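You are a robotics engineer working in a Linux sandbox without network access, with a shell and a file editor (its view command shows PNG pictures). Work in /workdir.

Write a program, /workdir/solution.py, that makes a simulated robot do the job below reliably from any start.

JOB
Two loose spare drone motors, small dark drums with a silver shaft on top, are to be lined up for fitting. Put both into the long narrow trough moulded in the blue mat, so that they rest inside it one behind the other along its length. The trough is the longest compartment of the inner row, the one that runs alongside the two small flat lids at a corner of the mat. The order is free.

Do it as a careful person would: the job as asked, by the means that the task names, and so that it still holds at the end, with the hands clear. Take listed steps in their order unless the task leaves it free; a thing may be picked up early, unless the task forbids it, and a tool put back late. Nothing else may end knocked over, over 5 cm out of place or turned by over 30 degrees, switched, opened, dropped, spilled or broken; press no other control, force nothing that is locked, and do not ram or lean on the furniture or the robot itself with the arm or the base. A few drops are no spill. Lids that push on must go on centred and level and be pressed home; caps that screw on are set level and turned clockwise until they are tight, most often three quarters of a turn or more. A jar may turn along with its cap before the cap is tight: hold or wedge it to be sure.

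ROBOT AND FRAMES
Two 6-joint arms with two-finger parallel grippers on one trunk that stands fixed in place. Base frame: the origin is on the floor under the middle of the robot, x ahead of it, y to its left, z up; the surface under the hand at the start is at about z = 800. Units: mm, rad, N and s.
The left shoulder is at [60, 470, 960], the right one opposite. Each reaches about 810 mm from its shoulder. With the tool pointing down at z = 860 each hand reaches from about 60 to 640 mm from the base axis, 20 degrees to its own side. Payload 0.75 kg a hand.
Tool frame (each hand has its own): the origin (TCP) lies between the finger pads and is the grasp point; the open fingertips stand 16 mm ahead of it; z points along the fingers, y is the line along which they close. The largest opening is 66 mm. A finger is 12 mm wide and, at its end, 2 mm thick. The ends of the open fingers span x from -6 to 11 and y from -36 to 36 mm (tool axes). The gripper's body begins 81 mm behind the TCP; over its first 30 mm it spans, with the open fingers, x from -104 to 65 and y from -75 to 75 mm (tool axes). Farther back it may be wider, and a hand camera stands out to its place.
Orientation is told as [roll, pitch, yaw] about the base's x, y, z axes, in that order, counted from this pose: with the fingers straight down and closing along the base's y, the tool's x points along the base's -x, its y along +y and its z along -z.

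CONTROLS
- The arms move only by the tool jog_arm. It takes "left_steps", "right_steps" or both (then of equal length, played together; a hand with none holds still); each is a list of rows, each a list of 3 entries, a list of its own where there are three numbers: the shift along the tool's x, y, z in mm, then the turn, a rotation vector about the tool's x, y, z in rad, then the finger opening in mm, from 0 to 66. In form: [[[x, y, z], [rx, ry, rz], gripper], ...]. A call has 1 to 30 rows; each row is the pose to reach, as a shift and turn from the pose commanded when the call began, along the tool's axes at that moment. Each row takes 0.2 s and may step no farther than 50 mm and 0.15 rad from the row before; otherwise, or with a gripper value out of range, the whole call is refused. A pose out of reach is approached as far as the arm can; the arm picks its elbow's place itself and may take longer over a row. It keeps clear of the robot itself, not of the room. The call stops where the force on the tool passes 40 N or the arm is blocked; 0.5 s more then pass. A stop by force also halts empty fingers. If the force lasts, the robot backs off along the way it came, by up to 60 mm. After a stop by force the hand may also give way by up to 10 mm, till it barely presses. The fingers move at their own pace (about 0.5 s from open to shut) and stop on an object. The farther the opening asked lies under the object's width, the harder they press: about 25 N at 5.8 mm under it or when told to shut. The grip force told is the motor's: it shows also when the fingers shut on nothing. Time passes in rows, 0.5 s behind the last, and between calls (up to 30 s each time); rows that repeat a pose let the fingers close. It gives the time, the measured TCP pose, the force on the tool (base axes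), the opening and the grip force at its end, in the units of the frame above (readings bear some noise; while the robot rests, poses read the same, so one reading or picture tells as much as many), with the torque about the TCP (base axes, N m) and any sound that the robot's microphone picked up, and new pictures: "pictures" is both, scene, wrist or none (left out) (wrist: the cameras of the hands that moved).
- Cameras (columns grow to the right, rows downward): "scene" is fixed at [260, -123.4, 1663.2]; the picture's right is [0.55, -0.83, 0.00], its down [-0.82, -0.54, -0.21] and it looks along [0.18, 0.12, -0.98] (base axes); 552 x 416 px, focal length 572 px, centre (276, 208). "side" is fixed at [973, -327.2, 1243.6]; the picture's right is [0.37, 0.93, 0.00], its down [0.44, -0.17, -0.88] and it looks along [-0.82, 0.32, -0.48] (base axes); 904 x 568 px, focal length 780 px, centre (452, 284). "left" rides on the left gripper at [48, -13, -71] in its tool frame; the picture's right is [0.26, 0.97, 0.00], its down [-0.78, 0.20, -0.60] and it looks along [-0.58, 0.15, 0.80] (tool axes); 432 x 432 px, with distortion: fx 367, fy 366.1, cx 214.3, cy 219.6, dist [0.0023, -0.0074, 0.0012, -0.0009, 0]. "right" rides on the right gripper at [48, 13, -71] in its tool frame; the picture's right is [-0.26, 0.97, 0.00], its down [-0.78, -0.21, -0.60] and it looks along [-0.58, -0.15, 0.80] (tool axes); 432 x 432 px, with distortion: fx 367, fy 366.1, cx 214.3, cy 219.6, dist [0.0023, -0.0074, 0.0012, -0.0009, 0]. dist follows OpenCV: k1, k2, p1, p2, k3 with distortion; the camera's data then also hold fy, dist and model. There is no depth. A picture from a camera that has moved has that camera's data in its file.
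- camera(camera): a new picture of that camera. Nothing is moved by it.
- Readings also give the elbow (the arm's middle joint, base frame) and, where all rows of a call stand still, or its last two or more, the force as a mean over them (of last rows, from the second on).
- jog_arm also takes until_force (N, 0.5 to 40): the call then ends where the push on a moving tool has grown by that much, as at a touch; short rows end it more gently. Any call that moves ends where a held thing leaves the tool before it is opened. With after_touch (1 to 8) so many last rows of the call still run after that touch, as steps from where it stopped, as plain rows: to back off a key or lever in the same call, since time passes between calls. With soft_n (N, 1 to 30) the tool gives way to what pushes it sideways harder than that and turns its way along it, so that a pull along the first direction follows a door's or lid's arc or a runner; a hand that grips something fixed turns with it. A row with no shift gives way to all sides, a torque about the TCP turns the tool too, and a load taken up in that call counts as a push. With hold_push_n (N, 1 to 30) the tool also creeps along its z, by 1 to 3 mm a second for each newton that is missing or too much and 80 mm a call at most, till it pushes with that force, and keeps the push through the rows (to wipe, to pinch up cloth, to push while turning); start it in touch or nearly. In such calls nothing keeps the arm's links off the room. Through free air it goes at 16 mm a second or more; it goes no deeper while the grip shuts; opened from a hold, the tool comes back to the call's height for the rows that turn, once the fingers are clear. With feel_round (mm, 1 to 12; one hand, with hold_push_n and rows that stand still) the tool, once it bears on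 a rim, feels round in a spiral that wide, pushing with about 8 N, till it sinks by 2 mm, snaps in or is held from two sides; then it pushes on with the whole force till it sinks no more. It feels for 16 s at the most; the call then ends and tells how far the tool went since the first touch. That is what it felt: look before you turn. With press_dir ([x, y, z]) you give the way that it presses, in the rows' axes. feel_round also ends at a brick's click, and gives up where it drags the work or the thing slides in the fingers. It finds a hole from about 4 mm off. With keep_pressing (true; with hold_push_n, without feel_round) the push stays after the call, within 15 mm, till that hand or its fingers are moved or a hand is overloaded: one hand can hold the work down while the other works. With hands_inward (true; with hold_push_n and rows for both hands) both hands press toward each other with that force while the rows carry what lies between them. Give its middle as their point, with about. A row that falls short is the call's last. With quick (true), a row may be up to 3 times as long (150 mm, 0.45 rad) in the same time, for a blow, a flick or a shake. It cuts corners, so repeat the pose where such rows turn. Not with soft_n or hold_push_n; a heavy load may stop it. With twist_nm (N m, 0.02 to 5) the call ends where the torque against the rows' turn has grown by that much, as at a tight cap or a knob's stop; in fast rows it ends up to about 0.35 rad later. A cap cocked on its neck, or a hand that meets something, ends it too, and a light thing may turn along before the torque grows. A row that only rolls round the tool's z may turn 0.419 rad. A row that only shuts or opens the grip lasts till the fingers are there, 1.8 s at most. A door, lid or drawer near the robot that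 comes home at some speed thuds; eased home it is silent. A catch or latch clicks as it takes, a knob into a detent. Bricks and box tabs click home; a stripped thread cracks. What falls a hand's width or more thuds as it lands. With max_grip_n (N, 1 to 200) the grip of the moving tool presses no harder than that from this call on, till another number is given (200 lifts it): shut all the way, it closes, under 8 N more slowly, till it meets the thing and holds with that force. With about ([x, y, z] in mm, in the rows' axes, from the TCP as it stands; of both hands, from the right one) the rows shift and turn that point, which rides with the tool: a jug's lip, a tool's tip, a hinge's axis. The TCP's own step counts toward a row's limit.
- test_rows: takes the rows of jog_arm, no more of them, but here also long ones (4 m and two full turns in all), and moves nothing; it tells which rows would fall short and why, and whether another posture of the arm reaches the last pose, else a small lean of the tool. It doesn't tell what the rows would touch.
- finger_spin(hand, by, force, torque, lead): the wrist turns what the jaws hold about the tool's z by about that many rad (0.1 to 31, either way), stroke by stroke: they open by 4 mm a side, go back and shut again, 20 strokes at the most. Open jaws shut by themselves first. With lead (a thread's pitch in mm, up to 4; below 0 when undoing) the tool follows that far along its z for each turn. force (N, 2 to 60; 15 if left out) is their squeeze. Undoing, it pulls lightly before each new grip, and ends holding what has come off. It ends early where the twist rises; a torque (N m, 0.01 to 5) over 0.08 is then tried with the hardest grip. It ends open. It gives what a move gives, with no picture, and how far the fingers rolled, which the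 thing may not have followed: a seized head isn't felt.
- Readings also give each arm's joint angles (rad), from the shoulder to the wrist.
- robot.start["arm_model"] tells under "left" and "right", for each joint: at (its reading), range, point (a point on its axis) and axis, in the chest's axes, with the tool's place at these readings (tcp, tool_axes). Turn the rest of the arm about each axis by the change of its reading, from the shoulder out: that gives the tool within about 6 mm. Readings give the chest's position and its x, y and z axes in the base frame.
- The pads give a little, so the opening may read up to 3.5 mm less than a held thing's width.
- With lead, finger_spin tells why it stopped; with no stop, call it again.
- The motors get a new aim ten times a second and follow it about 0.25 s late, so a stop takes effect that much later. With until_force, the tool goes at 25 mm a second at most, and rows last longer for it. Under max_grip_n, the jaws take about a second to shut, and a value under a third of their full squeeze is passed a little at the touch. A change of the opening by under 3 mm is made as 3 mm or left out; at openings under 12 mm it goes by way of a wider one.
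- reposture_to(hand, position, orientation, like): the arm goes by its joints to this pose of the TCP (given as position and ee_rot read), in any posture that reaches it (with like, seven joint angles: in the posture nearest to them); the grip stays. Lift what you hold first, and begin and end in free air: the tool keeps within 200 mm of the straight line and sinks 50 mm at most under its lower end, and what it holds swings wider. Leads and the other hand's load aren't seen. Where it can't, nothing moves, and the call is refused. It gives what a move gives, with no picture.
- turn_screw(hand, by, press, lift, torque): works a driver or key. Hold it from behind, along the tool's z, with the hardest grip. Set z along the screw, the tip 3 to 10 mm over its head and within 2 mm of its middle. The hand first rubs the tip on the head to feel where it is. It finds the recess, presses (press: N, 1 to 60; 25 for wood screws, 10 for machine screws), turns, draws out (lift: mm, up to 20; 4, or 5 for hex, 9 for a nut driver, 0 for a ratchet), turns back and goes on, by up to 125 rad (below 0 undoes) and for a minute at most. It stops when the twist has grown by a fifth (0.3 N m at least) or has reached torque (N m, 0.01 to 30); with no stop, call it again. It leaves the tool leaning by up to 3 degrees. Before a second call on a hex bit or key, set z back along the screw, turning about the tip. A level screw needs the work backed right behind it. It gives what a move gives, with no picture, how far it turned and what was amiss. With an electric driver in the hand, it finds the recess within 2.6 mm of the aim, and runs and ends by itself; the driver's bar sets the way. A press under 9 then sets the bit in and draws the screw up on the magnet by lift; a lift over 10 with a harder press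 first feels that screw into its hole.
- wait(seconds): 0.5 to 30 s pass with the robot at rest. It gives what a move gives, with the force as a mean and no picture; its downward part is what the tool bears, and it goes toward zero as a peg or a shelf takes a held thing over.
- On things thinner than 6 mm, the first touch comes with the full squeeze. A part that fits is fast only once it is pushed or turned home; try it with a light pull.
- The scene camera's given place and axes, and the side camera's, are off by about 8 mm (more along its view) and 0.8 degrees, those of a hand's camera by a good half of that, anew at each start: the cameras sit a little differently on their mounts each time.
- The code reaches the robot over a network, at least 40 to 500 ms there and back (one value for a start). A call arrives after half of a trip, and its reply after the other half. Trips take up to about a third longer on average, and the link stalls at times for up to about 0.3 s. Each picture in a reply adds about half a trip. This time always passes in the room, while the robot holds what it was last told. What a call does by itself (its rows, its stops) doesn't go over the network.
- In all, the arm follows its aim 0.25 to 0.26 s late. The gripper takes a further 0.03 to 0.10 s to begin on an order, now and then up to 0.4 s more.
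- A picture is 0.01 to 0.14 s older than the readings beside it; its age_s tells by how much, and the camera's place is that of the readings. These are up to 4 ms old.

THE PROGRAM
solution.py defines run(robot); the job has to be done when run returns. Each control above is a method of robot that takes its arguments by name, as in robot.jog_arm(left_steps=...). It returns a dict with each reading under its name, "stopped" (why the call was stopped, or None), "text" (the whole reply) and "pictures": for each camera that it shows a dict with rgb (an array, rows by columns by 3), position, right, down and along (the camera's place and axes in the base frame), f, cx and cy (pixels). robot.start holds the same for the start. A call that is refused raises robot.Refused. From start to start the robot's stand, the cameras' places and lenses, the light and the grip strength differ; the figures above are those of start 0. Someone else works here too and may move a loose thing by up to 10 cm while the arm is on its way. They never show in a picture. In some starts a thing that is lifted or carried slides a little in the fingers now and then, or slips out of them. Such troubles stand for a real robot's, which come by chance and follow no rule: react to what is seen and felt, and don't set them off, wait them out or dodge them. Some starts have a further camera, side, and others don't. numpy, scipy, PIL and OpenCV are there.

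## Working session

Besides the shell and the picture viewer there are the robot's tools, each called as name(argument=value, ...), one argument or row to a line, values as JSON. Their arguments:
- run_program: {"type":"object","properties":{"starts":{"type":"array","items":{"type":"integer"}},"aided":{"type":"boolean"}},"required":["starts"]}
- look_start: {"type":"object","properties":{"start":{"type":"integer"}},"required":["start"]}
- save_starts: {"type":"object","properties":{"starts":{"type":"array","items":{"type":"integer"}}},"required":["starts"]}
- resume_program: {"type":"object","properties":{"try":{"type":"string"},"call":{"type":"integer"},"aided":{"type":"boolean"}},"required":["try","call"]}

Start 0 reads:
time_s: 0.0
left_position: [348.3, 61.1, 989.8]
left_ee_rot: [0.012, 0.009, 0.0]
left_ft_force: [0.5, -0.7, 0.3]
left_wrist_torque: [0.08, -0.01, -0.03]
left_finger_gap: 66.0
left_grip_force: 0.0
left_joint angles: [0.956, 0.532, 0.0, 1.033, 0.002, 1.592, 0.955]
left_elbow: [177.0, 303.9, 1188.2]
right_position: [361.1, -211.1, 1012.2]
right_ee_rot: [-0.009, 0.007, 0.0]
right_ft_force: [0.1, 0.6, -0.4]
right_wrist_torque: [-0.02, -0.01, 0.0]
right_finger_gap: 66.0
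right_grip_force: 0.1
right_joint angles: [0.71, 0.143, 0.0, 1.55, 0.0, 1.461, 0.709]
right_elbow: [137.0, -404.0, 1248.0]
chest position: [0.0, -0.1, 960.0]
chest axes: [[1.0, -0.0002, 0.0], [0.0002, 1.0, 0.0], [0.0, 0.0, 1.0]]
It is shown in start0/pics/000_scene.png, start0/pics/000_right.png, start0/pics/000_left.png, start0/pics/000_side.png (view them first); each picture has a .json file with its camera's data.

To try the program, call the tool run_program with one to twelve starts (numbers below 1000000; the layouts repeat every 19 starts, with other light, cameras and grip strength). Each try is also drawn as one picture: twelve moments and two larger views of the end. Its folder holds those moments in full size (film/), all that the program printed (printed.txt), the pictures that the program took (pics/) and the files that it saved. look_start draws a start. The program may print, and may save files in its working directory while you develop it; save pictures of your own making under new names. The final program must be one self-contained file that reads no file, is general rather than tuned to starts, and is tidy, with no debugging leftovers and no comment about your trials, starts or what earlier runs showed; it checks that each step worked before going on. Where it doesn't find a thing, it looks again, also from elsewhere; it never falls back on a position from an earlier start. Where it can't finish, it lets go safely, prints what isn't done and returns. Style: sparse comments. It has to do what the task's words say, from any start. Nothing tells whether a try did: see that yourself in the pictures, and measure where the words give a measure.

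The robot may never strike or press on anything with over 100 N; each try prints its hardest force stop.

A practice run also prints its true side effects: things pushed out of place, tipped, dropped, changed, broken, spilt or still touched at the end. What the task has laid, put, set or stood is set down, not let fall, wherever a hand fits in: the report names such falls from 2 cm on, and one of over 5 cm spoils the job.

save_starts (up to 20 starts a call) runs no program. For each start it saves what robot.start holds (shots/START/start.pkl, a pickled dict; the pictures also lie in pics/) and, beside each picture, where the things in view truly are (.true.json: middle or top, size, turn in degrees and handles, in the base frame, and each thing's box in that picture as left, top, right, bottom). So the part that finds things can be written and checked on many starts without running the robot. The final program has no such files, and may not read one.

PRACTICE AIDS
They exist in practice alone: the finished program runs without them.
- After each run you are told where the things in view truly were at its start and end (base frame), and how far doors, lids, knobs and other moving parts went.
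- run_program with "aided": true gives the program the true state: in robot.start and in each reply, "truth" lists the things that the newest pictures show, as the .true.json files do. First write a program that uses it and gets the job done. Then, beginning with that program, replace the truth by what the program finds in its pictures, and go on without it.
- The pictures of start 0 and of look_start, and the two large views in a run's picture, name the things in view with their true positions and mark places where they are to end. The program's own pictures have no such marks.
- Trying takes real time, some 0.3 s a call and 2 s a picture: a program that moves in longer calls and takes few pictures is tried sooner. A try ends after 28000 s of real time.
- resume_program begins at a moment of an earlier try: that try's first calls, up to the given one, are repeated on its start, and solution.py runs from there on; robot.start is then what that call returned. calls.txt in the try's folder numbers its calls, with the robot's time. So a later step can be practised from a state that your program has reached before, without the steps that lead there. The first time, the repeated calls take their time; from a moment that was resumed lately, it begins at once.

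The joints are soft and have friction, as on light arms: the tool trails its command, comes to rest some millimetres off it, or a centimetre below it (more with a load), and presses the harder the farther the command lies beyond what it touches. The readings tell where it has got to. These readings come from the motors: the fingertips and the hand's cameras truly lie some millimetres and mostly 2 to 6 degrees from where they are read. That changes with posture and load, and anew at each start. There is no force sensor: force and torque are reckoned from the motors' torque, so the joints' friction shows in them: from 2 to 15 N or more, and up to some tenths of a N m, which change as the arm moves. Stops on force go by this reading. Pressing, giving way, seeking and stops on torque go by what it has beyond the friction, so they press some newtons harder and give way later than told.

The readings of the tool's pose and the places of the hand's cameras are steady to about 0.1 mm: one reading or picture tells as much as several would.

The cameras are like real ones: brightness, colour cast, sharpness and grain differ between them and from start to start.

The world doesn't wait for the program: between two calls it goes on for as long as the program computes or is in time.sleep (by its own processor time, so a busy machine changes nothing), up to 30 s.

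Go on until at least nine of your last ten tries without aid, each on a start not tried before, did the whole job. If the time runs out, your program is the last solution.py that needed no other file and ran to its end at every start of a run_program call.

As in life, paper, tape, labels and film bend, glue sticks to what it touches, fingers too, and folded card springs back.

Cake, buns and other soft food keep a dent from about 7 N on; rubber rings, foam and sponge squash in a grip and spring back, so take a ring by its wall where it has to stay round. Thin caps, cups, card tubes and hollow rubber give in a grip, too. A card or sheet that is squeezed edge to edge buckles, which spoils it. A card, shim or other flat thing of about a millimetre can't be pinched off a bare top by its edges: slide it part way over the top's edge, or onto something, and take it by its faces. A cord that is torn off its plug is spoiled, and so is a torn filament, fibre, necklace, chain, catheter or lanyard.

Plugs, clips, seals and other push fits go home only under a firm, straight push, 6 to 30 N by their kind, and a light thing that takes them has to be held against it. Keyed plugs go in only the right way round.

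```bash
cd /workdir; ls -laR . | head -60; cat start0/pics/*.json; nproc; python3 -c "import cv2,scipy,numpy;print(cv2.__version__,scipy.__version__,numpy.__version__)"
```

```text
.:
total 16
drwxr-xr-x  4 agent agent 4096 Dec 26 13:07 .
drwxr-xr-x 22 root  root  4096 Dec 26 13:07 ..
drwxr-xr-x  2 agent agent 4096 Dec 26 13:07 pics
drwxr-xr-x  3 agent agent 4096 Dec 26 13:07 start0

./pics:
total 8
drwxr-xr-x 2 agent agent 4096 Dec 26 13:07 .
drwxr-xr-x 4 agent agent 4096 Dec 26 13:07 ..

./start0:
total 12
drwxr-xr-x 3 agent agent 4096 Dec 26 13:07 .
drwxr-xr-x 4 agent agent 4096 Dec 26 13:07 ..
drwxr-xr-x 2 agent agent 4096 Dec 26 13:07 pics

./start0/pics:
total 1588
drwxr-xr-x 2 agent agent   4096 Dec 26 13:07 .
drwxr-xr-x 3 agent agent   4096 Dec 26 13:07 ..
-rw-r--r-- 1 agent agent    273 Jan  1  1970 000_left.json
-rw-r--r-- 1 agent agent 210363 Jan  1  1970 000_left.png
-rw-r--r-- 1 agent agent    278 Jan  1  1970 000_right.json
-rw-r--r-- 1 agent agent 235810 Jan  1  1970 000_right.png
-rw-r--r-- 1 agent agent    195 Jan  1  1970 000_scene.json
-rw-r--r-- 1 agent agent 406991 Jan  1  1970 000_scene.png
-rw-r--r-- 1 agent agent    192 Jan  1  1970 000_side.json
-rw-r--r-- 1 agent agent 737848 Jan  1  1970 000_side.png
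{"position": [300.2, 47.9, 1059.9], "right": [-0.2565, 0.9665, 0.0145], "down": [0.7811, 0.1984, 0.592], "along": [0.5693, 0.1632, -0.8057], "f": 367.0, "cx": 214.3, "cy": 219.6, "fy": 366.1, "dist": [0.0023, -0.0074, 0.0012, -0.0009, 0], "model": "radial", "age_s": 0.028}{"position": [313.8, -196.5, 1083.6], "right": [0.2539, 0.9671, -0.0107], "down": [0.7805, -0.1984, 0.5929], "along": [0.5713, -0.1588, -0.8052], "f": 367.0, "cx": 214.3, "cy": 219.6, "fy": 366.1, "dist": [0.0023, -0.0074, 0.0012, -0.0009, 0], "model": "radial", "age_s": 0.055}{"position": [260.0, -123.4, 1663.2], "right": [0.5516, -0.8341, 0.0], "down": [-0.8152, -0.539, -0.212], "along": [0.1768, 0.1169, -0.9773], "f": 571.5, "cx": 276.0, "cy": 208.0, "age_s": 0.036}{"position": [973.0, -327.2, 1243.6], "right": [0.3676, 0.93, 0.0], "down": [0.4418, -0.1746, -0.88], "along": [-0.8184, 0.3235, -0.4751], "f": 780.3, "cx": 452.0, "cy": 284.0, "age_s": 0.023}2
4.12.0 1.16.1 2.3.5
```

View /workdir/start0/pics/000_scene.png

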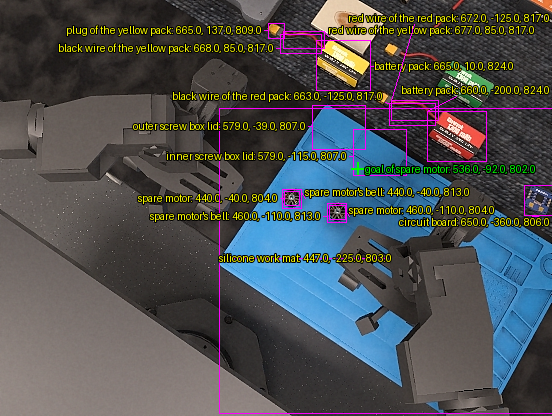

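View /workdir/start0/pics/000_right.png

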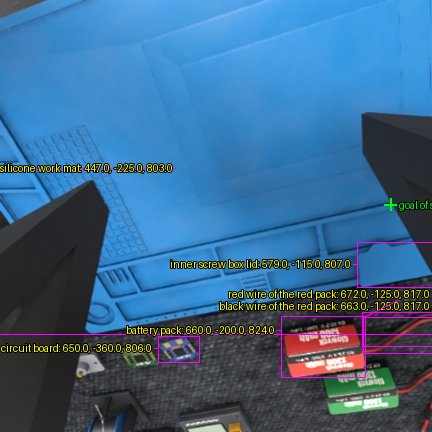

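View /workdir/start0/pics/000_left.png

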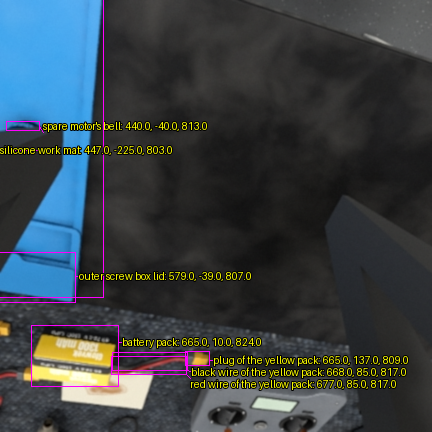

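View /workdir/start0/pics/000_side.png

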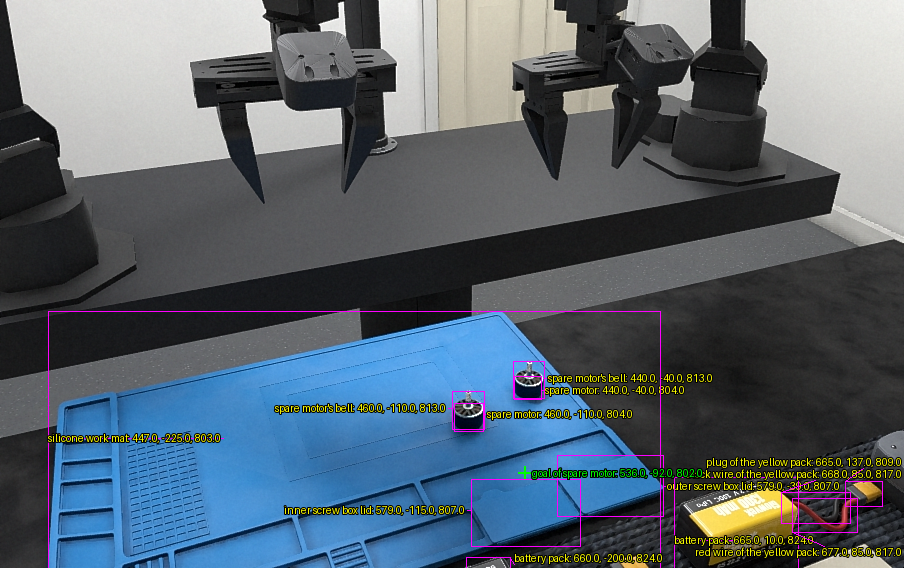

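save_starts(
  starts=[0,1,2,3,4,5,6,7,8,9,10,11,12,13,14,15,16,17,18,19],
)

```text
shots/0: start.pkl, pics/000_scene.true.json, pics/000_right.true.json, pics/000_left.true.json, pics/000_side.true.json
shots/1: start.pkl, pics/000_scene.true.json, pics/000_right.true.json, pics/000_left.true.json, pics/000_side.true.json
shots/2: start.pkl, pics/000_scene.true.json, pics/000_right.true.json, pics/000_left.true.json, pics/000_side.true.json
shots/3: start.pkl, pics/000_scene.true.json, pics/000_right.true.json, pics/000_left.true.json, pics/000_side.true.json
shots/4: start.pkl, pics/000_scene.true.json, pics/000_right.true.json, pics/000_left.true.json, pics/000_side.true.json
shots/5: start.pkl, pics/000_scene.true.json, pics/000_right.true.json, pics/000_left.true.json, pics/000_side.true.json
shots/6: start.pkl, pics/000_scene.true.json, pics/000_right.true.json, pics/000_left.true.json, pics/000_side.true.json
shots/7: start.pkl, pics/000_scene.true.json, pics/000_right.true.json, pics/000_left.true.json, pics/000_side.true.json
shots/8: start.pkl, pics/000_scene.true.json, pics/000_right.true.json, pics/000_left.true.json, pics/000_side.true.json
shots/9: start.pkl, pics/000_scene.true.json, pics/000_right.true.json, pics/000_left.true.json, pics/000_side.true.json
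shots/10: start.pkl, pics/000_scene.true.json, pics/000_right.true.json, pics/000_left.true.json, pics/000_side.true.json
shots/11: start.pkl, pics/000_scene.true.json, pics/000_right.true.json, pics/000_left.true.json, pics/000_side.true.json
shots/12: start.pkl, pics/000_scene.true.json, pics/000_right.true.json, pics/000_left.true.json, pics/000_side.true.json
shots/13: start.pkl, pics/000_scene.true.json, pics/000_right.true.json, pics/000_left.true.json, pics/000_side.true.json
shots/14: start.pkl, pics/000_scene.true.json, pics/000_right.true.json, pics/000_left.true.json, pics/000_side.true.json
shots/15: start.pkl, pics/000_scene.true.json, pics/000_right.true.json, pics/000_left.true.json, pics/000_side.true.json
shots/16: start.pkl, pics/000_scene.true.json, pics/000_right.true.json, pics/000_left.true.json, pics/000_side.true.json
shots/17: start.pkl, pics/000_scene.true.json, pics/000_right.true.json, pics/000_left.true.json, pics/000_side.true.json
shots/18: start.pkl, pics/000_scene.true.json, pics/000_right.true.json, pics/000_left.true.json, pics/000_side.true.json
shots/19: start.pkl, pics/000_scene.true.json, pics/000_right.true.json, pics/000_left.true.json, pics/000_side.true.json
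```

```bash
cd /workdir; ls shots/0 shots/0/pics shots/1/pics; cat shots/0/pics/000_scene.true.json; python3 -c "
import pickle
d=pickle.load(open('shots/0/start.pkl','rb'))
for k,v in d.items():
    if k=='pictures':
        for c,p in v.items(): print(c,{a:(b if a!='rgb' else b.shape) for a,b in p.items()})
    else: print(k,repr(v))
"
```

```text
shots/0:
pics
start.pkl

shots/0/pics:
000_left.json
000_left.png
000_left.true.json
000_right.json
000_right.png
000_right.true.json
000_scene.json
000_scene.png
000_scene.true.json
000_side.json
000_side.png
000_side.true.json

shots/1/pics:
000_left.json
000_left.png
000_left.true.json
000_right.json
000_right.png
000_right.true.json
000_scene.json
000_scene.png
000_scene.true.json
000_side.json
000_side.png
000_side.true.json
{"time_s": 0.0, "things": [{"name": "spare motor", "centre": [440.0, -40.0, 804.0], "size": [26.0, 26.0, 3.0], "yaw": -90.0, "tilt": 0, "foot_top_z": [802.0, 805.0], "box": [284, 191, 299, 205]}, {"name": "long mat tray", "top": [536.0, -92.0, 802.0], "size": [166.0, 36.0], "yaw": -90.0}, {"name": "spare motor", "centre": [460.0, -110.0, 804.0], "size": [26.0, 26.0, 3.0], "yaw": -90.0, "tilt": 0, "foot_top_z": [802.0, 805.0], "box": [329, 205, 345, 219]}, {"name": "spare motor's bell", "centre": [440.0, -40.0, 813.0], "moves": "turns", "axis": [0.0, 0.0, 1.0], "pivot": [440.0, -40.0, 806.0], "now": -0.0, "shut_open": [0.0, 360.0], "box": [282, 189, 301, 208]}, {"name": "silicone work mat", "centre": [447.0, -225.0, 803.0], "size": [450.0, 305.0, 6.0], "yaw": -90.0, "tilt": 0, "foot_top_z": [800.0, 806.0], "box": [219, 108, 552, 413]}, {"name": "spare motor's bell", "centre": [460.0, -110.0, 813.0], "moves": "turns", "axis": [0.0, 0.0, 1.0], "pivot": [460.0, -110.0, 806.0], "now": -0.0, "shut_open":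 [0.0, 360.0], "box": [327, 203, 346, 222]}, {"name": "outer screw box lid", "centre": [579.0, -39.0, 807.0], "handles": [[553.0, -55.0, 807.0]], "moves": "turns", "axis": [0.0, 1.0, 0.0], "pivot": [601.0, -75.0, 807.0], "now": -0.0, "shut_open": [0.0, 150.0], "box": [312, 105, 365, 149]}, {"name": "inner screw box lid", "centre": [579.0, -115.0, 807.0], "handles": [[553.0, -131.0, 807.0]], "moves": "turns", "axis": [0.0, 1.0, 0.0], "pivot": [601.0, -151.0, 807.0], "now": -0.0, "shut_open": [0.0, 150.0], "box": [353, 129, 406, 175]}, {"name": "battery pack", "centre": [660.0, -200.0, 824.0], "size": [76.0, 38.0, 39.0], "yaw": -90.0, "tilt": 0, "foot_top_z": [805.0, 844.0], "box": [427, 111, 486, 161]}, {"name": "battery pack", "centre": [665.0, 10.0, 824.0], "size": [76.0, 38.0, 39.0], "yaw": -90.0, "tilt": 0, "foot_top_z": [805.0, 844.0], "box": [316, 40, 370, 90]}, {"name": "black wire of the yellow pack", "centre": [668.0, 85.0, 817.0], "corners": [[660.0, 44.0, 833.0], [661.0, 128.0, 809.0], [661.0, 128.0, 809.0], [660.0, 44.0, 833.0]], "top_z": 833.0, "box": [280, 34, 321, 53]}, {"name": "plug of the yellow pack", "centre": [665.0, 137.0, 809.0], "size": [16.0, 8.0, 24.0], "yaw": 0.0, "tilt": 90, "foot_top_z": [805.0, 813.0], "box": [268, 23, 284, 38]}, {"name": "red wire of the yellow pack", "centre": [677.0, 85.0, 817.0], "corners": [[670.0, 44.0, 833.0], [669.0, 128.0, 809.0], [669.0, 128.0, 809.0], [670.0, 44.0, 833.0]], "top_z": 833.0, "box": [283, 31, 324, 48]}, {"name": "black wire of the red pack", "centre": [663.0, -125.0, 817.0], "corners": [[655.0, -166.0, 833.0], [656.0, -82.0, 809.0], [656.0, -82.0, 809.0], [655.0, -166.0, 833.0]], "top_z": 833.0, "box": [389, 103, 435, 125]}, {"name": "red wire of the red pack", "centre": [672.0, -125.0, 817.0], "corners":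 [[665.0, -166.0, 833.0], [664.0, -82.0, 809.0], [664.0, -82.0, 809.0], [665.0, -166.0, 833.0]], "top_z": 833.0, "box": [391, 100, 438, 120]}, {"name": "circuit board", "centre": [650.0, -360.0, 806.0], "size": [36.0, 36.0, 3.0], "yaw": -82.0, "tilt": 0, "foot_top_z": [805.0, 808.0], "box": [524, 185, 552, 215]}]}stopped None
text 'time_s: 0.0\nleft_position: [348.3, 61.1, 989.8]\nleft_ee_rot: [0.012, 0.009, 0.0]\nleft_ft_force: [0.5, -0.7, 0.3]\nleft_wrist_torque: [0.08, -0.01, -0.03]\nleft_finger_gap: 66.0\nleft_grip_force: 0.0\nleft_joint angles: [0.956, 0.532, 0.0, 1.033, 0.002, 1.592, 0.955]\nleft_elbow: [177.0, 303.9, 1188.2]\nright_position: [361.1, -211.1, 1012.2]\nright_ee_rot: [-0.009, 0.007, 0.0]\nright_ft_force: [0.1, 0.6, -0.4]\nright_wrist_torque: [-0.02, -0.01, 0.0]\nright_finger_gap: 66.0\nright_grip_force: 0.1\nright_joint angles: [0.71, 0.143, 0.0, 1.55, 0.0, 1.461, 0.709]\nright_elbow: [137.0, -404.0, 1248.0]\nchest position: [0.0, -0.1, 960.0]\nchest axes: [[1.0, -0.0002, 0.0], [0.0002, 1.0, 0.0], [0.0, 0.0, 1.0]]'
time_s 0.0
left_position [348.3, 61.1, 989.8]
left_ee_rot [0.012, 0.009, 0.0]
left_ft_force [0.5, -0.7, 0.3]
left_wrist_torque [0.08, -0.01, -0.03]
left_finger_gap 66.0
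left_grip_force 0.0
left_joint angles [0.956, 0.532, 0.0, 1.033, 0.002, 1.592, 0.955]
left_elbow [177.0, 303.9, 1188.2]
right_position [361.1, -211.1, 1012.2]
right_ee_rot [-0.009, 0.007, 0.0]
right_ft_force [0.1, 0.6, -0.4]
right_wrist_torque [-0.02, -0.01, 0.0]
right_finger_gap 66.0
right_grip_force 0.1
right_joint angles [0.71, 0.143, 0.0, 1.55, 0.0, 1.461, 0.709]
right_elbow [137.0, -404.0, 1248.0]
chest position [0.0, -0.1, 960.0]
chest axes [[1.0, -0.0002, 0.0], [0.0002, 1.0, 0.0], [0.0, 0.0, 1.0]]
scene {'position': array([ 260. , -123.4, 1663.2]), 'right': array([ 0.5516, -0.8341,  0.    ]), 'down': array([-0.8152, -0.539 , -0.212 ]), 'along': array([ 0.1768,  0.1169, -0.9773]), 'f': 571.5, 'cx': 276.0, 'cy': 208.0, 'age_s': 0.036, 'rgb': (416, 552, 3)}
right {'position': array([ 313.8, -196.5, 1083.6]), 'right': array([ 0.2539,  0.9671, -0.0107]), 'down': array([ 0.7805, -0.1984,  0.5929]), 'along': array([ 0.5713, -0.1588, -0.8052]), 'f': 367.0, 'cx': 214.3, 'cy': 219.6, 'fy': 366.1, 'dist': array([ 0.0023, -0.0074,  0.0012, -0.0009,  0.    ]), 'model': 'radial', 'age_s': 0.055, 'rgb': (432, 432, 3)}
left {'position': array([ 300.2,   47.9, 1059.9]), 'right': array([-0.2565,  0.9665,  0.0145]), 'down': array([0.7811, 0.1984, 0.592 ]), 'along': array([ 0.5693,  0.1632, -0.8057]), 'f': 367.0, 'cx': 214.3, 'cy': 219.6, 'fy': 366.1, 'dist': array([ 0.0023, -0.0074,  0.0012, -0.0009,  0.    ]), 'model': 'radial', 'age_s': 0.028, 'rgb': (432, 432, 3)}
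side {'position': array([ 973. , -327.2, 1243.6]), 'right': array([0.3676, 0.93  , 0.    ]), 'down': array([ 0.4418, -0.1746, -0.88  ]), 'along': array([-0.8184,  0.3235, -0.4751]), 'f': 780.3, 'cx': 452.0, 'cy': 284.0, 'age_s': 0.023, 'rgb': (568, 904, 3)}
arm_model {'left': {'at': [0.95679, 0.53267, 0.0, 1.03411, 0.00087, 1.59139, 0.95539], 'range': [[-3.05433, 3.05433], [-1.81514, 1.22173], [0.0, 0.0], [0.03491, 3.10669], [-3.05433, 3.05433], [-1.8326, 2.19911], [-3.05433, 3.05433]], 'point': [[60.0, 470.0, -48.1], [60.0, 470.0, 0.0], [60.0, 470.0, 0.0], [177.3, 303.5, 228.2], [292.6, 140.1, 229.0], [350.2, 58.3, 229.4], [349.1, 59.7, 124.7]], 'axis': [[0.0, 0.0, -1.0], [0.8173, 0.5762, 0.0], [0.0, 0.0, 0.0], [0.8173, 0.5762, 0.0], [-0.5762, 0.8173, -0.004], [0.8173, 0.5762, -0.0009], [0.0103, -0.013, 0.9999]], 'slides': [False, False, False, False, False, False, False], 'tcp': [348.2, 60.9, 29.7], 'tool_axes': [[-1.0, 0.0005, 0.0095], [0.0007, 0.9999, 0.013], [-0.0095, 0.013, -0.9999]]}, 'right': {'at': [0.71017, 0.14294, 0.0, 1.5495, -0.00087, 1.46102, 0.70843], 'range': [[-3.05433, 3.05433], [-1.81514, 1.22173], [0.0, 0.0], [0.03491, 3.10669], [-3.05433, 3.05433], [-1.8326, 2.19911], [-3.05433, 3.05433]], 'point': [[60.0, -470.0, -48.0], [60.0, -470.0, 0.0], [60.0, -470.0, 0.0], [137.1, -403.7, 288.5], [287.6, -274.3, 264.2], [362.9, -209.5, 252.0], [362.0, -210.4, 147.3]], 'axis': [[0.0, 0.0, 1.0], [-0.652, 0.7582, 0.0], [0.0, 0.0, 0.0], [-0.652, 0.7582, 0.0], [0.7526, 0.6472, -0.1214], [-0.6521, 0.7582, -0.0008], [-0.0085, -0.0084, -0.9999]], 'slides': [False, False, False, False, False, False, False], 'tcp': [361.3, -211.2, 52.3], 'tool_axes': [[-1.0, -0.001, 0.0077], [-0.001, 1.0, -0.0084], [-0.0077, -0.0084, -0.9999]]}}
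```

```bash
cd /workdir; cat > lay.py <<'E'
import json,pickle,glob,sys
for s in range(20):
    d=pickle.load(open(f'shots/{s}/start.pkl','rb'))
    T={}
    for f in glob.glob(f'shots/{s}/pics/*.true.json'):
        for t in json.load(open(f))['things']:
            T[(t['name'],tuple(t.get('centre',t.get('top'))))]=t
    print(s,list(d['pictures']),d['left_position'],d['right_position'],d['right_ee_rot'],d['chest position'],d['chest axes'][0])
    for (n,c),t in T.items():
        if n in('spare motor','long mat tray','silicone work mat') or 'lid' in n: print('    ',n,c,t.get('size'),t.get('yaw'),t.get('foot_top_z'))
    print('     other:',sorted(set(n for n,c in T if 'wire' not in n and 'lid' not in n and 'motor' not in n and 'mat' not in n)))
E
python3 lay.py
python3 -c "
from PIL import Image
for k in range(2):
    W=Image.new('RGB',(552*3,416*3+416))
    for i in range(10):
        W.paste(Image.open(f'shots/{k*10+i}/pics/000_scene.png'),((i%3)*552,(i//3)*416))
    W.save(f'm{k}.png')
"
```

```text
0 ['scene', 'right', 'left', 'side'] [348.3, 61.1, 989.8] [361.1, -211.1, 1012.2] [-0.009, 0.007, 0.0] [0.0, -0.1, 960.0] [1.0, -0.0002, 0.0]
     spare motor (440.0, -40.0, 804.0) [26.0, 26.0, 3.0] -90.0 [802.0, 805.0]
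     long mat tray (536.0, -92.0, 802.0) [166.0, 36.0] -90.0 None
     spare motor (460.0, -110.0, 804.0) [26.0, 26.0, 3.0] -90.0 [802.0, 805.0]
     silicone work mat (447.0, -225.0, 803.0) [450.0, 305.0, 6.0] -90.0 [800.0, 806.0]
     outer screw box lid (579.0, -39.0, 807.0) None None None
     inner screw box lid (579.0, -115.0, 807.0) None None None
     other: ['battery pack', 'circuit board', 'plug of the yellow pack']
1 ['scene', 'right', 'left', 'side'] [324.4, 141.8, 991.3] [313.3, -165.1, 1079.9] [-0.008, 0.007, 0.002] [-0.0, -0.1, 959.9] [1.0, -0.0002, 0.0]
     spare motor (440.0, 10.0, 804.0) [26.0, 26.0, 3.0] -90.0 [802.0, 805.0]
     long mat tray (536.0, -42.0, 802.0) [166.0, 36.0] -90.0 None
     spare motor (460.0, -60.0, 804.0) [26.0, 26.0, 3.0] -90.0 [802.0, 805.0]
     silicone work mat (447.0, -175.0, 803.0) [450.0, 305.0, 6.0] -90.0 [800.0, 806.0]
     outer screw box lid (579.0, 11.0, 807.0) None None None
     inner screw box lid (579.0, -65.0, 807.0) None None None
     other: ['battery pack', 'pitch gimbal', 'pitch stick', 'plug of the red pack', 'plug of the yellow pack']
2 ['scene', 'right', 'left', 'side'] [391.6, 209.6, 992.2] [275.3, -90.9, 1064.6] [-0.011, 0.007, 0.0] [-0.0, -0.2, 960.0] [1.0, -0.0002, 0.0]
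     spare motor (440.0, 60.0, 804.0) [26.0, 26.0, 3.0] -90.0 [802.0, 805.0]
     long mat tray (537.0, 8.0, 802.0) [166.0, 36.0] -90.0 None
     spare motor (460.0, -10.0, 804.0) [26.0, 26.0, 3.0] -90.0 [802.0, 805.0]
     outer screw box lid (579.0, 61.0, 807.0) None None None
     silicone work mat (447.0, -125.0, 803.0) [450.0, 305.0, 6.0] -90.0 [800.0, 806.0]
     inner screw box lid (579.0, -15.0, 807.0) None None None
     other: ['battery pack', 'pitch gimbal', 'pitch stick', 'plug of the red pack', 'plug of the yellow pack', 'throttle stick']
3 ['scene', 'right', 'left', 'side'] [347.3, 69.2, 1018.5] [286.4, -209.0, 1114.8] [-0.007, 0.005, 0.0] [0.1, 0.1, 959.9] [1.0, -0.0002, 0.0]
     spare motor (440.0, -40.0, 804.0) [26.0, 26.0, 3.0] -90.0 [802.0, 805.0]
     long mat tray (536.0, -92.0, 802.0) [166.0, 36.0] -90.0 None
     spare motor (460.0, -110.0, 804.0) [26.0, 26.0, 3.0] -90.0 [802.0, 805.0]
     outer screw box lid (579.0, -39.0, 807.0) None None None
     silicone work mat (447.0, -225.0, 803.0) [450.0, 305.0, 6.0] -90.0 [800.0, 806.0]
     inner screw box lid (579.0, -115.0, 807.0) None None None
     other: ['battery pack', 'pitch gimbal', 'pitch stick', 'plug of the red pack', 'plug of the yellow pack']
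4 ['scene', 'right', 'left', 'side'] [328.8, 130.5, 991.5] [353.7, -223.5, 1080.5] [-0.007, 0.009, 0.0] [-0.2, -0.2, 960.0] [1.0, -0.0002, 0.0]
     spare motor (440.0, 10.0, 804.0) [26.0, 26.0, 3.0] -90.0 [802.0, 805.0]
     long mat tray (536.0, -42.0, 802.0) [166.0, 36.0] -90.0 None
     spare motor (460.0, -60.0, 804.0) [26.0, 26.0, 3.0] -90.0 [802.0, 805.0]
     silicone work mat (447.0, -175.0, 803.0) [450.0, 305.0, 6.0] -90.0 [800.0, 806.0]
     outer screw box lid (579.0, 11.0, 807.0) None None None
     inner screw box lid (579.0, -65.0, 807.0) None None None
     other: ['battery pack', 'circuit board', 'pitch stick', 'plug of the red pack', 'plug of the yellow pack']
5 ['scene', 'right', 'left', 'side'] [313.0, 166.0, 1086.4] [340.0, -98.5, 990.7] [-0.012, 0.007, 0.002] [0.1, 0.0, 959.8] [1.0, 0.0, 0.0]
     spare motor (440.0, 60.0, 804.0) [26.0, 26.0, 3.0] -90.0 [802.0, 805.0]
     long mat tray (537.0, 8.0, 802.0) [166.0, 36.0] -90.0 None
     spare motor (460.0, -10.0, 804.0) [26.0, 26.0, 3.0] -90.0 [802.0, 805.0]
     silicone work mat (448.0, -125.0, 803.0) [450.0, 305.0, 6.0] -90.0 [800.0, 806.0]
     inner screw box lid (579.0, -14.0, 807.0) None None None
     outer screw box lid (579.0, 61.0, 807.0) None None None
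     other: ['battery pack', 'circuit board', 'plug of the red pack']
6 ['scene', 'right', 'left', 'side'] [340.2, 98.3, 991.3] [397.8, -265.9, 1031.5] [-0.009, 0.01, 0.002] [0.1, -0.1, 960.0] [1.0, -0.0002, 0.0]
     spare motor (440.0, -40.0, 804.0) [26.0, 26.0, 3.0] -90.0 [802.0, 805.0]
     long mat tray (536.0, -92.0, 802.0) [166.0, 36.0] -90.0 None
     spare motor (460.0, -110.0, 804.0) [26.0, 26.0, 3.0] -90.0 [802.0, 805.0]
     silicone work mat (447.0, -225.0, 803.0) [450.0, 305.0, 6.0] -90.0 [800.0, 806.0]
     inner screw box lid (579.0, -115.0, 807.0) None None None
     outer screw box lid (579.0, -39.0, 807.0) None None None
     other: ['battery pack', 'circuit board', 'plug of the yellow pack']
7 ['scene', 'right', 'left', 'side'] [276.8, 87.0, 1058.0] [359.4, -215.0, 1035.4] [-0.007, 0.007, 0.003] [-0.0, -0.1, 960.0] [1.0, -0.0002, 0.0]
     spare motor (440.0, 10.0, 804.0) [26.0, 26.0, 3.0] -90.0 [802.0, 805.0]
     long mat tray (536.0, -42.0, 802.0) [166.0, 36.0] -90.0 None
     spare motor (460.0, -60.0, 804.0) [26.0, 26.0, 3.0] -90.0 [802.0, 805.0]
     silicone work mat (447.0, -175.0, 803.0) [450.0, 305.0, 6.0] -90.0 [800.0, 806.0]
     inner screw box lid (579.0, -65.0, 807.0) None None None
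     outer screw box lid (579.0, 11.0, 807.0) None None None
     other: ['battery pack', 'brass insert', 'circuit board', 'plug of the red pack', 'printed camera mount']
8 ['scene', 'right', 'left', 'side'] [331.7, 124.0, 1039.1] [325.0, -138.9, 991.6] [-0.011, 0.009, 0.002] [-0.0, 0.1, 960.0] [1.0, 0.0, 0.0]
     spare motor (440.0, 60.0, 804.0) [26.0, 26.0, 3.0] -90.0 [802.0, 805.0]
     long mat tray (537.0, 8.0, 802.0) [166.0, 36.0] -90.0 None
     spare motor (460.0, -10.0, 804.0) [26.0, 26.0, 3.0] -90.0 [802.0, 805.0]
     silicone work mat (448.0, -125.0, 803.0) [450.0, 305.0, 6.0] -90.0 [800.0, 806.0]
     inner screw box lid (579.0, -14.0, 807.0) None None None
     outer screw box lid (579.0, 61.0, 807.0) None None None
     other: ['battery pack', 'circuit board', 'plug of the red pack']
9 ['scene', 'right', 'left', 'side'] [334.9, 113.9, 991.0] [313.4, -165.8, 1098.1] [-0.009, 0.004, 0.0] [-0.0, -0.1, 960.0] [1.0, -0.0002, 0.0]
     spare motor (440.0, -40.0, 804.0) [26.0, 26.0, 3.0] -90.0 [802.0, 805.0]
     long mat tray (536.0, -92.0, 802.0) [166.0, 36.0] -90.0 None
     spare motor (460.0, -110.0, 804.0) [26.0, 26.0, 3.0] -90.0 [802.0, 805.0]
     silicone work mat (447.0, -225.0, 803.0) [450.0, 305.0, 6.0] -90.0 [800.0, 806.0]
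     outer screw box lid (579.0, -39.0, 807.0) None None None
     inner screw box lid (579.0, -115.0, 807.0) None None None
     other: ['battery pack', 'pitch gimbal', 'pitch stick', 'plug of the red pack', 'plug of the yellow pack', 'throttle stick']
10 ['scene', 'right', 'left', 'side'] [279.8, 78.1, 1056.2] [354.0, -222.5, 1027.5] [-0.009, 0.009, 0.002] [0.0, -0.0, 960.1] [1.0, 0.0, 0.0]
     spare motor (440.0, 10.0, 804.0) [26.0, 26.0, 3.0] -90.0 [802.0, 805.0]
     long mat tray (537.0, -42.0, 802.0) [166.0, 36.0] -90.0 None
     spare motor (460.0, -60.0, 804.0) [26.0, 26.0, 3.0] -90.0 [802.0, 805.0]
     silicone work mat (448.0, -175.0, 803.0) [450.0, 305.0, 6.0] -90.0 [800.0, 806.0]
     inner screw box lid (579.0, -64.0, 807.0) None None None
     outer screw box lid (579.0, 11.0, 807.0) None None None
     other: ['battery pack', 'brass insert', 'circuit board', 'plug of the red pack', 'printed camera mount']
11 ['scene', 'right', 'left', 'side'] [371.7, 192.2, 1031.6] [374.1, -186.2, 992.0] [-0.009, 0.009, 0.002] [-0.1, 0.1, 959.9] [1.0, -0.0002, 0.0]
     spare motor (440.0, 60.0, 804.0) [26.0, 26.0, 3.0] -90.0 [802.0, 805.0]
     long mat tray (537.0, 8.0, 802.0) [166.0, 36.0] -90.0 None
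     spare motor (460.0, -10.0, 804.0) [26.0, 26.0, 3.0] -90.0 [802.0, 805.0]
     silicone work mat (447.0, -125.0, 803.0) [450.0, 305.0, 6.0] -90.0 [800.0, 806.0]
     inner screw box lid (579.0, -15.0, 807.0) None None None
     outer screw box lid (579.0, 61.0, 807.0) None None None
     other: ['battery pack', 'circuit board', 'plug of the yellow pack']
12 ['scene', 'right', 'left', 'side'] [336.2, 111.7, 991.6] [368.0, -198.8, 1014.4] [-0.007, 0.01, 0.002] [0.1, 0.1, 960.2] [1.0, 0.0, 0.0]
     spare motor (440.0, -40.0, 804.0) [26.0, 26.0, 3.0] -90.0 [802.0, 805.0]
     long mat tray (537.0, -92.0, 802.0) [166.0, 36.0] -90.0 None
     spare motor (460.0, -110.0, 804.0) [26.0, 26.0, 3.0] -90.0 [802.0, 805.0]
     silicone work mat (448.0, -225.0, 803.0) [450.0, 305.0, 6.0] -90.0 [800.0, 806.0]
     inner screw box lid (579.0, -114.0, 807.0) None None None
     outer screw box lid (579.0, -39.0, 807.0) None None None
     other: ['battery pack', 'plug of the red pack', 'plug of the yellow pack']
13 ['scene', 'right', 'left', 'side'] [329.5, 130.3, 1019.2] [314.9, -161.9, 1066.5] [-0.011, 0.007, 0.002] [-0.0, 0.1, 960.0] [1.0, -0.0002, 0.0]
     spare motor (440.0, 10.0, 804.0) [26.0, 26.0, 3.0] -90.0 [802.0, 805.0]
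     long mat tray (536.0, -42.0, 802.0) [166.0, 36.0] -90.0 None
     spare motor (460.0, -60.0, 804.0) [26.0, 26.0, 3.0] -90.0 [802.0, 805.0]
     silicone work mat (447.0, -175.0, 803.0) [450.0, 305.0, 6.0] -90.0 [800.0, 806.0]
     outer screw box lid (579.0, 11.0, 807.0) None None None
     inner screw box lid (579.0, -65.0, 807.0) None None None
     other: ['battery pack', 'pitch stick', 'plug of the red pack', 'plug of the yellow pack']
14 ['scene', 'right', 'left', 'side'] [328.5, 133.9, 1028.0] [260.0, -128.5, 1088.7] [-0.01, 0.004, 0.0] [0.2, -0.0, 959.8] [1.0, 0.0, 0.0]
     spare motor (440.0, 60.0, 804.0) [26.0, 26.0, 3.0] -90.0 [802.0, 805.0]
     long mat tray (537.0, 8.0, 802.0) [166.0, 36.0] -90.0 None
     spare motor (460.0, -10.0, 804.0) [26.0, 26.0, 3.0] -90.0 [802.0, 805.0]
     outer screw box lid (579.0, 61.0, 807.0) None None None
     silicone work mat (448.0, -125.0, 803.0) [450.0, 305.0, 6.0] -90.0 [800.0, 806.0]
     inner screw box lid (579.0, -14.0, 807.0) None None None
     other: ['battery pack', 'pitch stick', 'plug of the red pack', 'plug of the yellow pack']
15 ['scene', 'right', 'left', 'side'] [266.1, 115.2, 1081.4] [325.4, -140.0, 992.0] [-0.009, 0.007, 0.0] [-0.1, -0.1, 960.2] [1.0, 0.0, 0.0]
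     spare motor (440.0, 10.0, 804.0) [26.0, 26.0, 3.0] -90.0 [802.0, 805.0]
     long mat tray (537.0, -42.0, 802.0) [166.0, 36.0] -90.0 None
     spare motor (460.0, -60.0, 804.0) [26.0, 26.0, 3.0] -90.0 [802.0, 805.0]
     silicone work mat (448.0, -175.0, 803.0) [450.0, 305.0, 6.0] -90.0 [800.0, 806.0]
     inner screw box lid (579.0, -64.0, 807.0) None None None
     outer screw box lid (579.0, 11.0, 807.0) None None None
     other: ['battery pack', 'circuit board', 'plug of the red pack']
16 ['scene', 'right', 'left', 'side'] [324.4, 141.3, 1053.5] [336.3, -109.9, 991.1] [-0.01, 0.007, 0.002] [0.2, 0.1, 959.9] [1.0, 0.0, 0.0]
     spare motor (440.0, 60.0, 804.0) [26.0, 26.0, 3.0] -90.0 [802.0, 805.0]
     long mat tray (537.0, 8.0, 802.0) [166.0, 36.0] -90.0 None
     spare motor (460.0, -10.0, 804.0) [26.0, 26.0, 3.0] -90.0 [802.0, 805.0]
     silicone work mat (448.0, -125.0, 803.0) [450.0, 305.0, 6.0] -90.0 [800.0, 806.0]
     inner screw box lid (579.0, -14.0, 807.0) None None None
     outer screw box lid (579.0, 61.0, 807.0) None None None
     other: ['battery pack', 'circuit board', 'plug of the red pack']
17 ['scene', 'right', 'left', 'side'] [379.8, 173.8, 991.0] [266.2, -115.8, 1065.4] [-0.01, 0.005, 0.0] [-0.1, -0.1, 960.2] [1.0, 0.0, 0.0]
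     spare motor (440.0, 10.0, 804.0) [26.0, 26.0, 3.0] -90.0 [802.0, 805.0]
     long mat tray (537.0, -42.0, 802.0) [166.0, 36.0] -90.0 None
     spare motor (460.0, -60.0, 804.0) [26.0, 26.0, 3.0] -90.0 [802.0, 805.0]
     outer screw box lid (579.0, 11.0, 807.0) None None None
     silicone work mat (448.0, -175.0, 803.0) [450.0, 305.0, 6.0] -90.0 [800.0, 806.0]
     inner screw box lid (579.0, -64.0, 807.0) None None None
     other: ['battery pack', 'pitch gimbal', 'pitch stick', 'plug of the yellow pack', 'radio transmitter', 'throttle stick']
18 ['scene', 'right', 'left', 'side'] [324.3, 143.4, 1061.8] [328.5, -131.2, 991.6] [-0.012, 0.009, 0.002] [0.1, -0.1, 960.1] [1.0, 0.0, 0.0]
     spare motor (440.0, 60.0, 804.0) [26.0, 26.0, 3.0] -90.0 [802.0, 805.0]
     long mat tray (537.0, 8.0, 802.0) [166.0, 36.0] -90.0 None
     spare motor (460.0, -10.0, 804.0) [26.0, 26.0, 3.0] -90.0 [802.0, 805.0]
     silicone work mat (448.0, -125.0, 803.0) [450.0, 305.0, 6.0] -90.0 [800.0, 806.0]
     inner screw box lid (579.0, -14.0, 807.0) None None None
     outer screw box lid (579.0, 61.0, 807.0) None None None
     other: ['battery pack', 'circuit board', 'plug of the red pack']
19 ['scene', 'right', 'left', 'side'] [340.3, 96.7, 990.7] [300.6, -187.9, 1088.9] [-0.009, 0.005, 0.002] [-0.2, -0.0, 960.0] [1.0, -0.0002, 0.0]
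     spare motor (440.0, -40.0, 804.0) [26.0, 26.0, 3.0] -90.0 [802.0, 805.0]
     long mat tray (536.0, -92.0, 802.0) [166.0, 36.0] -90.0 None
     spare motor (460.0, -110.0, 804.0) [26.0, 26.0, 3.0] -90.0 [802.0, 805.0]
     outer screw box lid (579.0, -39.0, 807.0) None None None
     silicone work mat (447.0, -225.0, 803.0) [450.0, 305.0, 6.0] -90.0 [800.0, 806.0]
     inner screw box lid (579.0, -115.0, 807.0) None None None
     other: ['battery pack', 'pitch gimbal', 'pitch stick', 'plug of the red pack', 'plug of the yellow pack', 'throttle stick']
```

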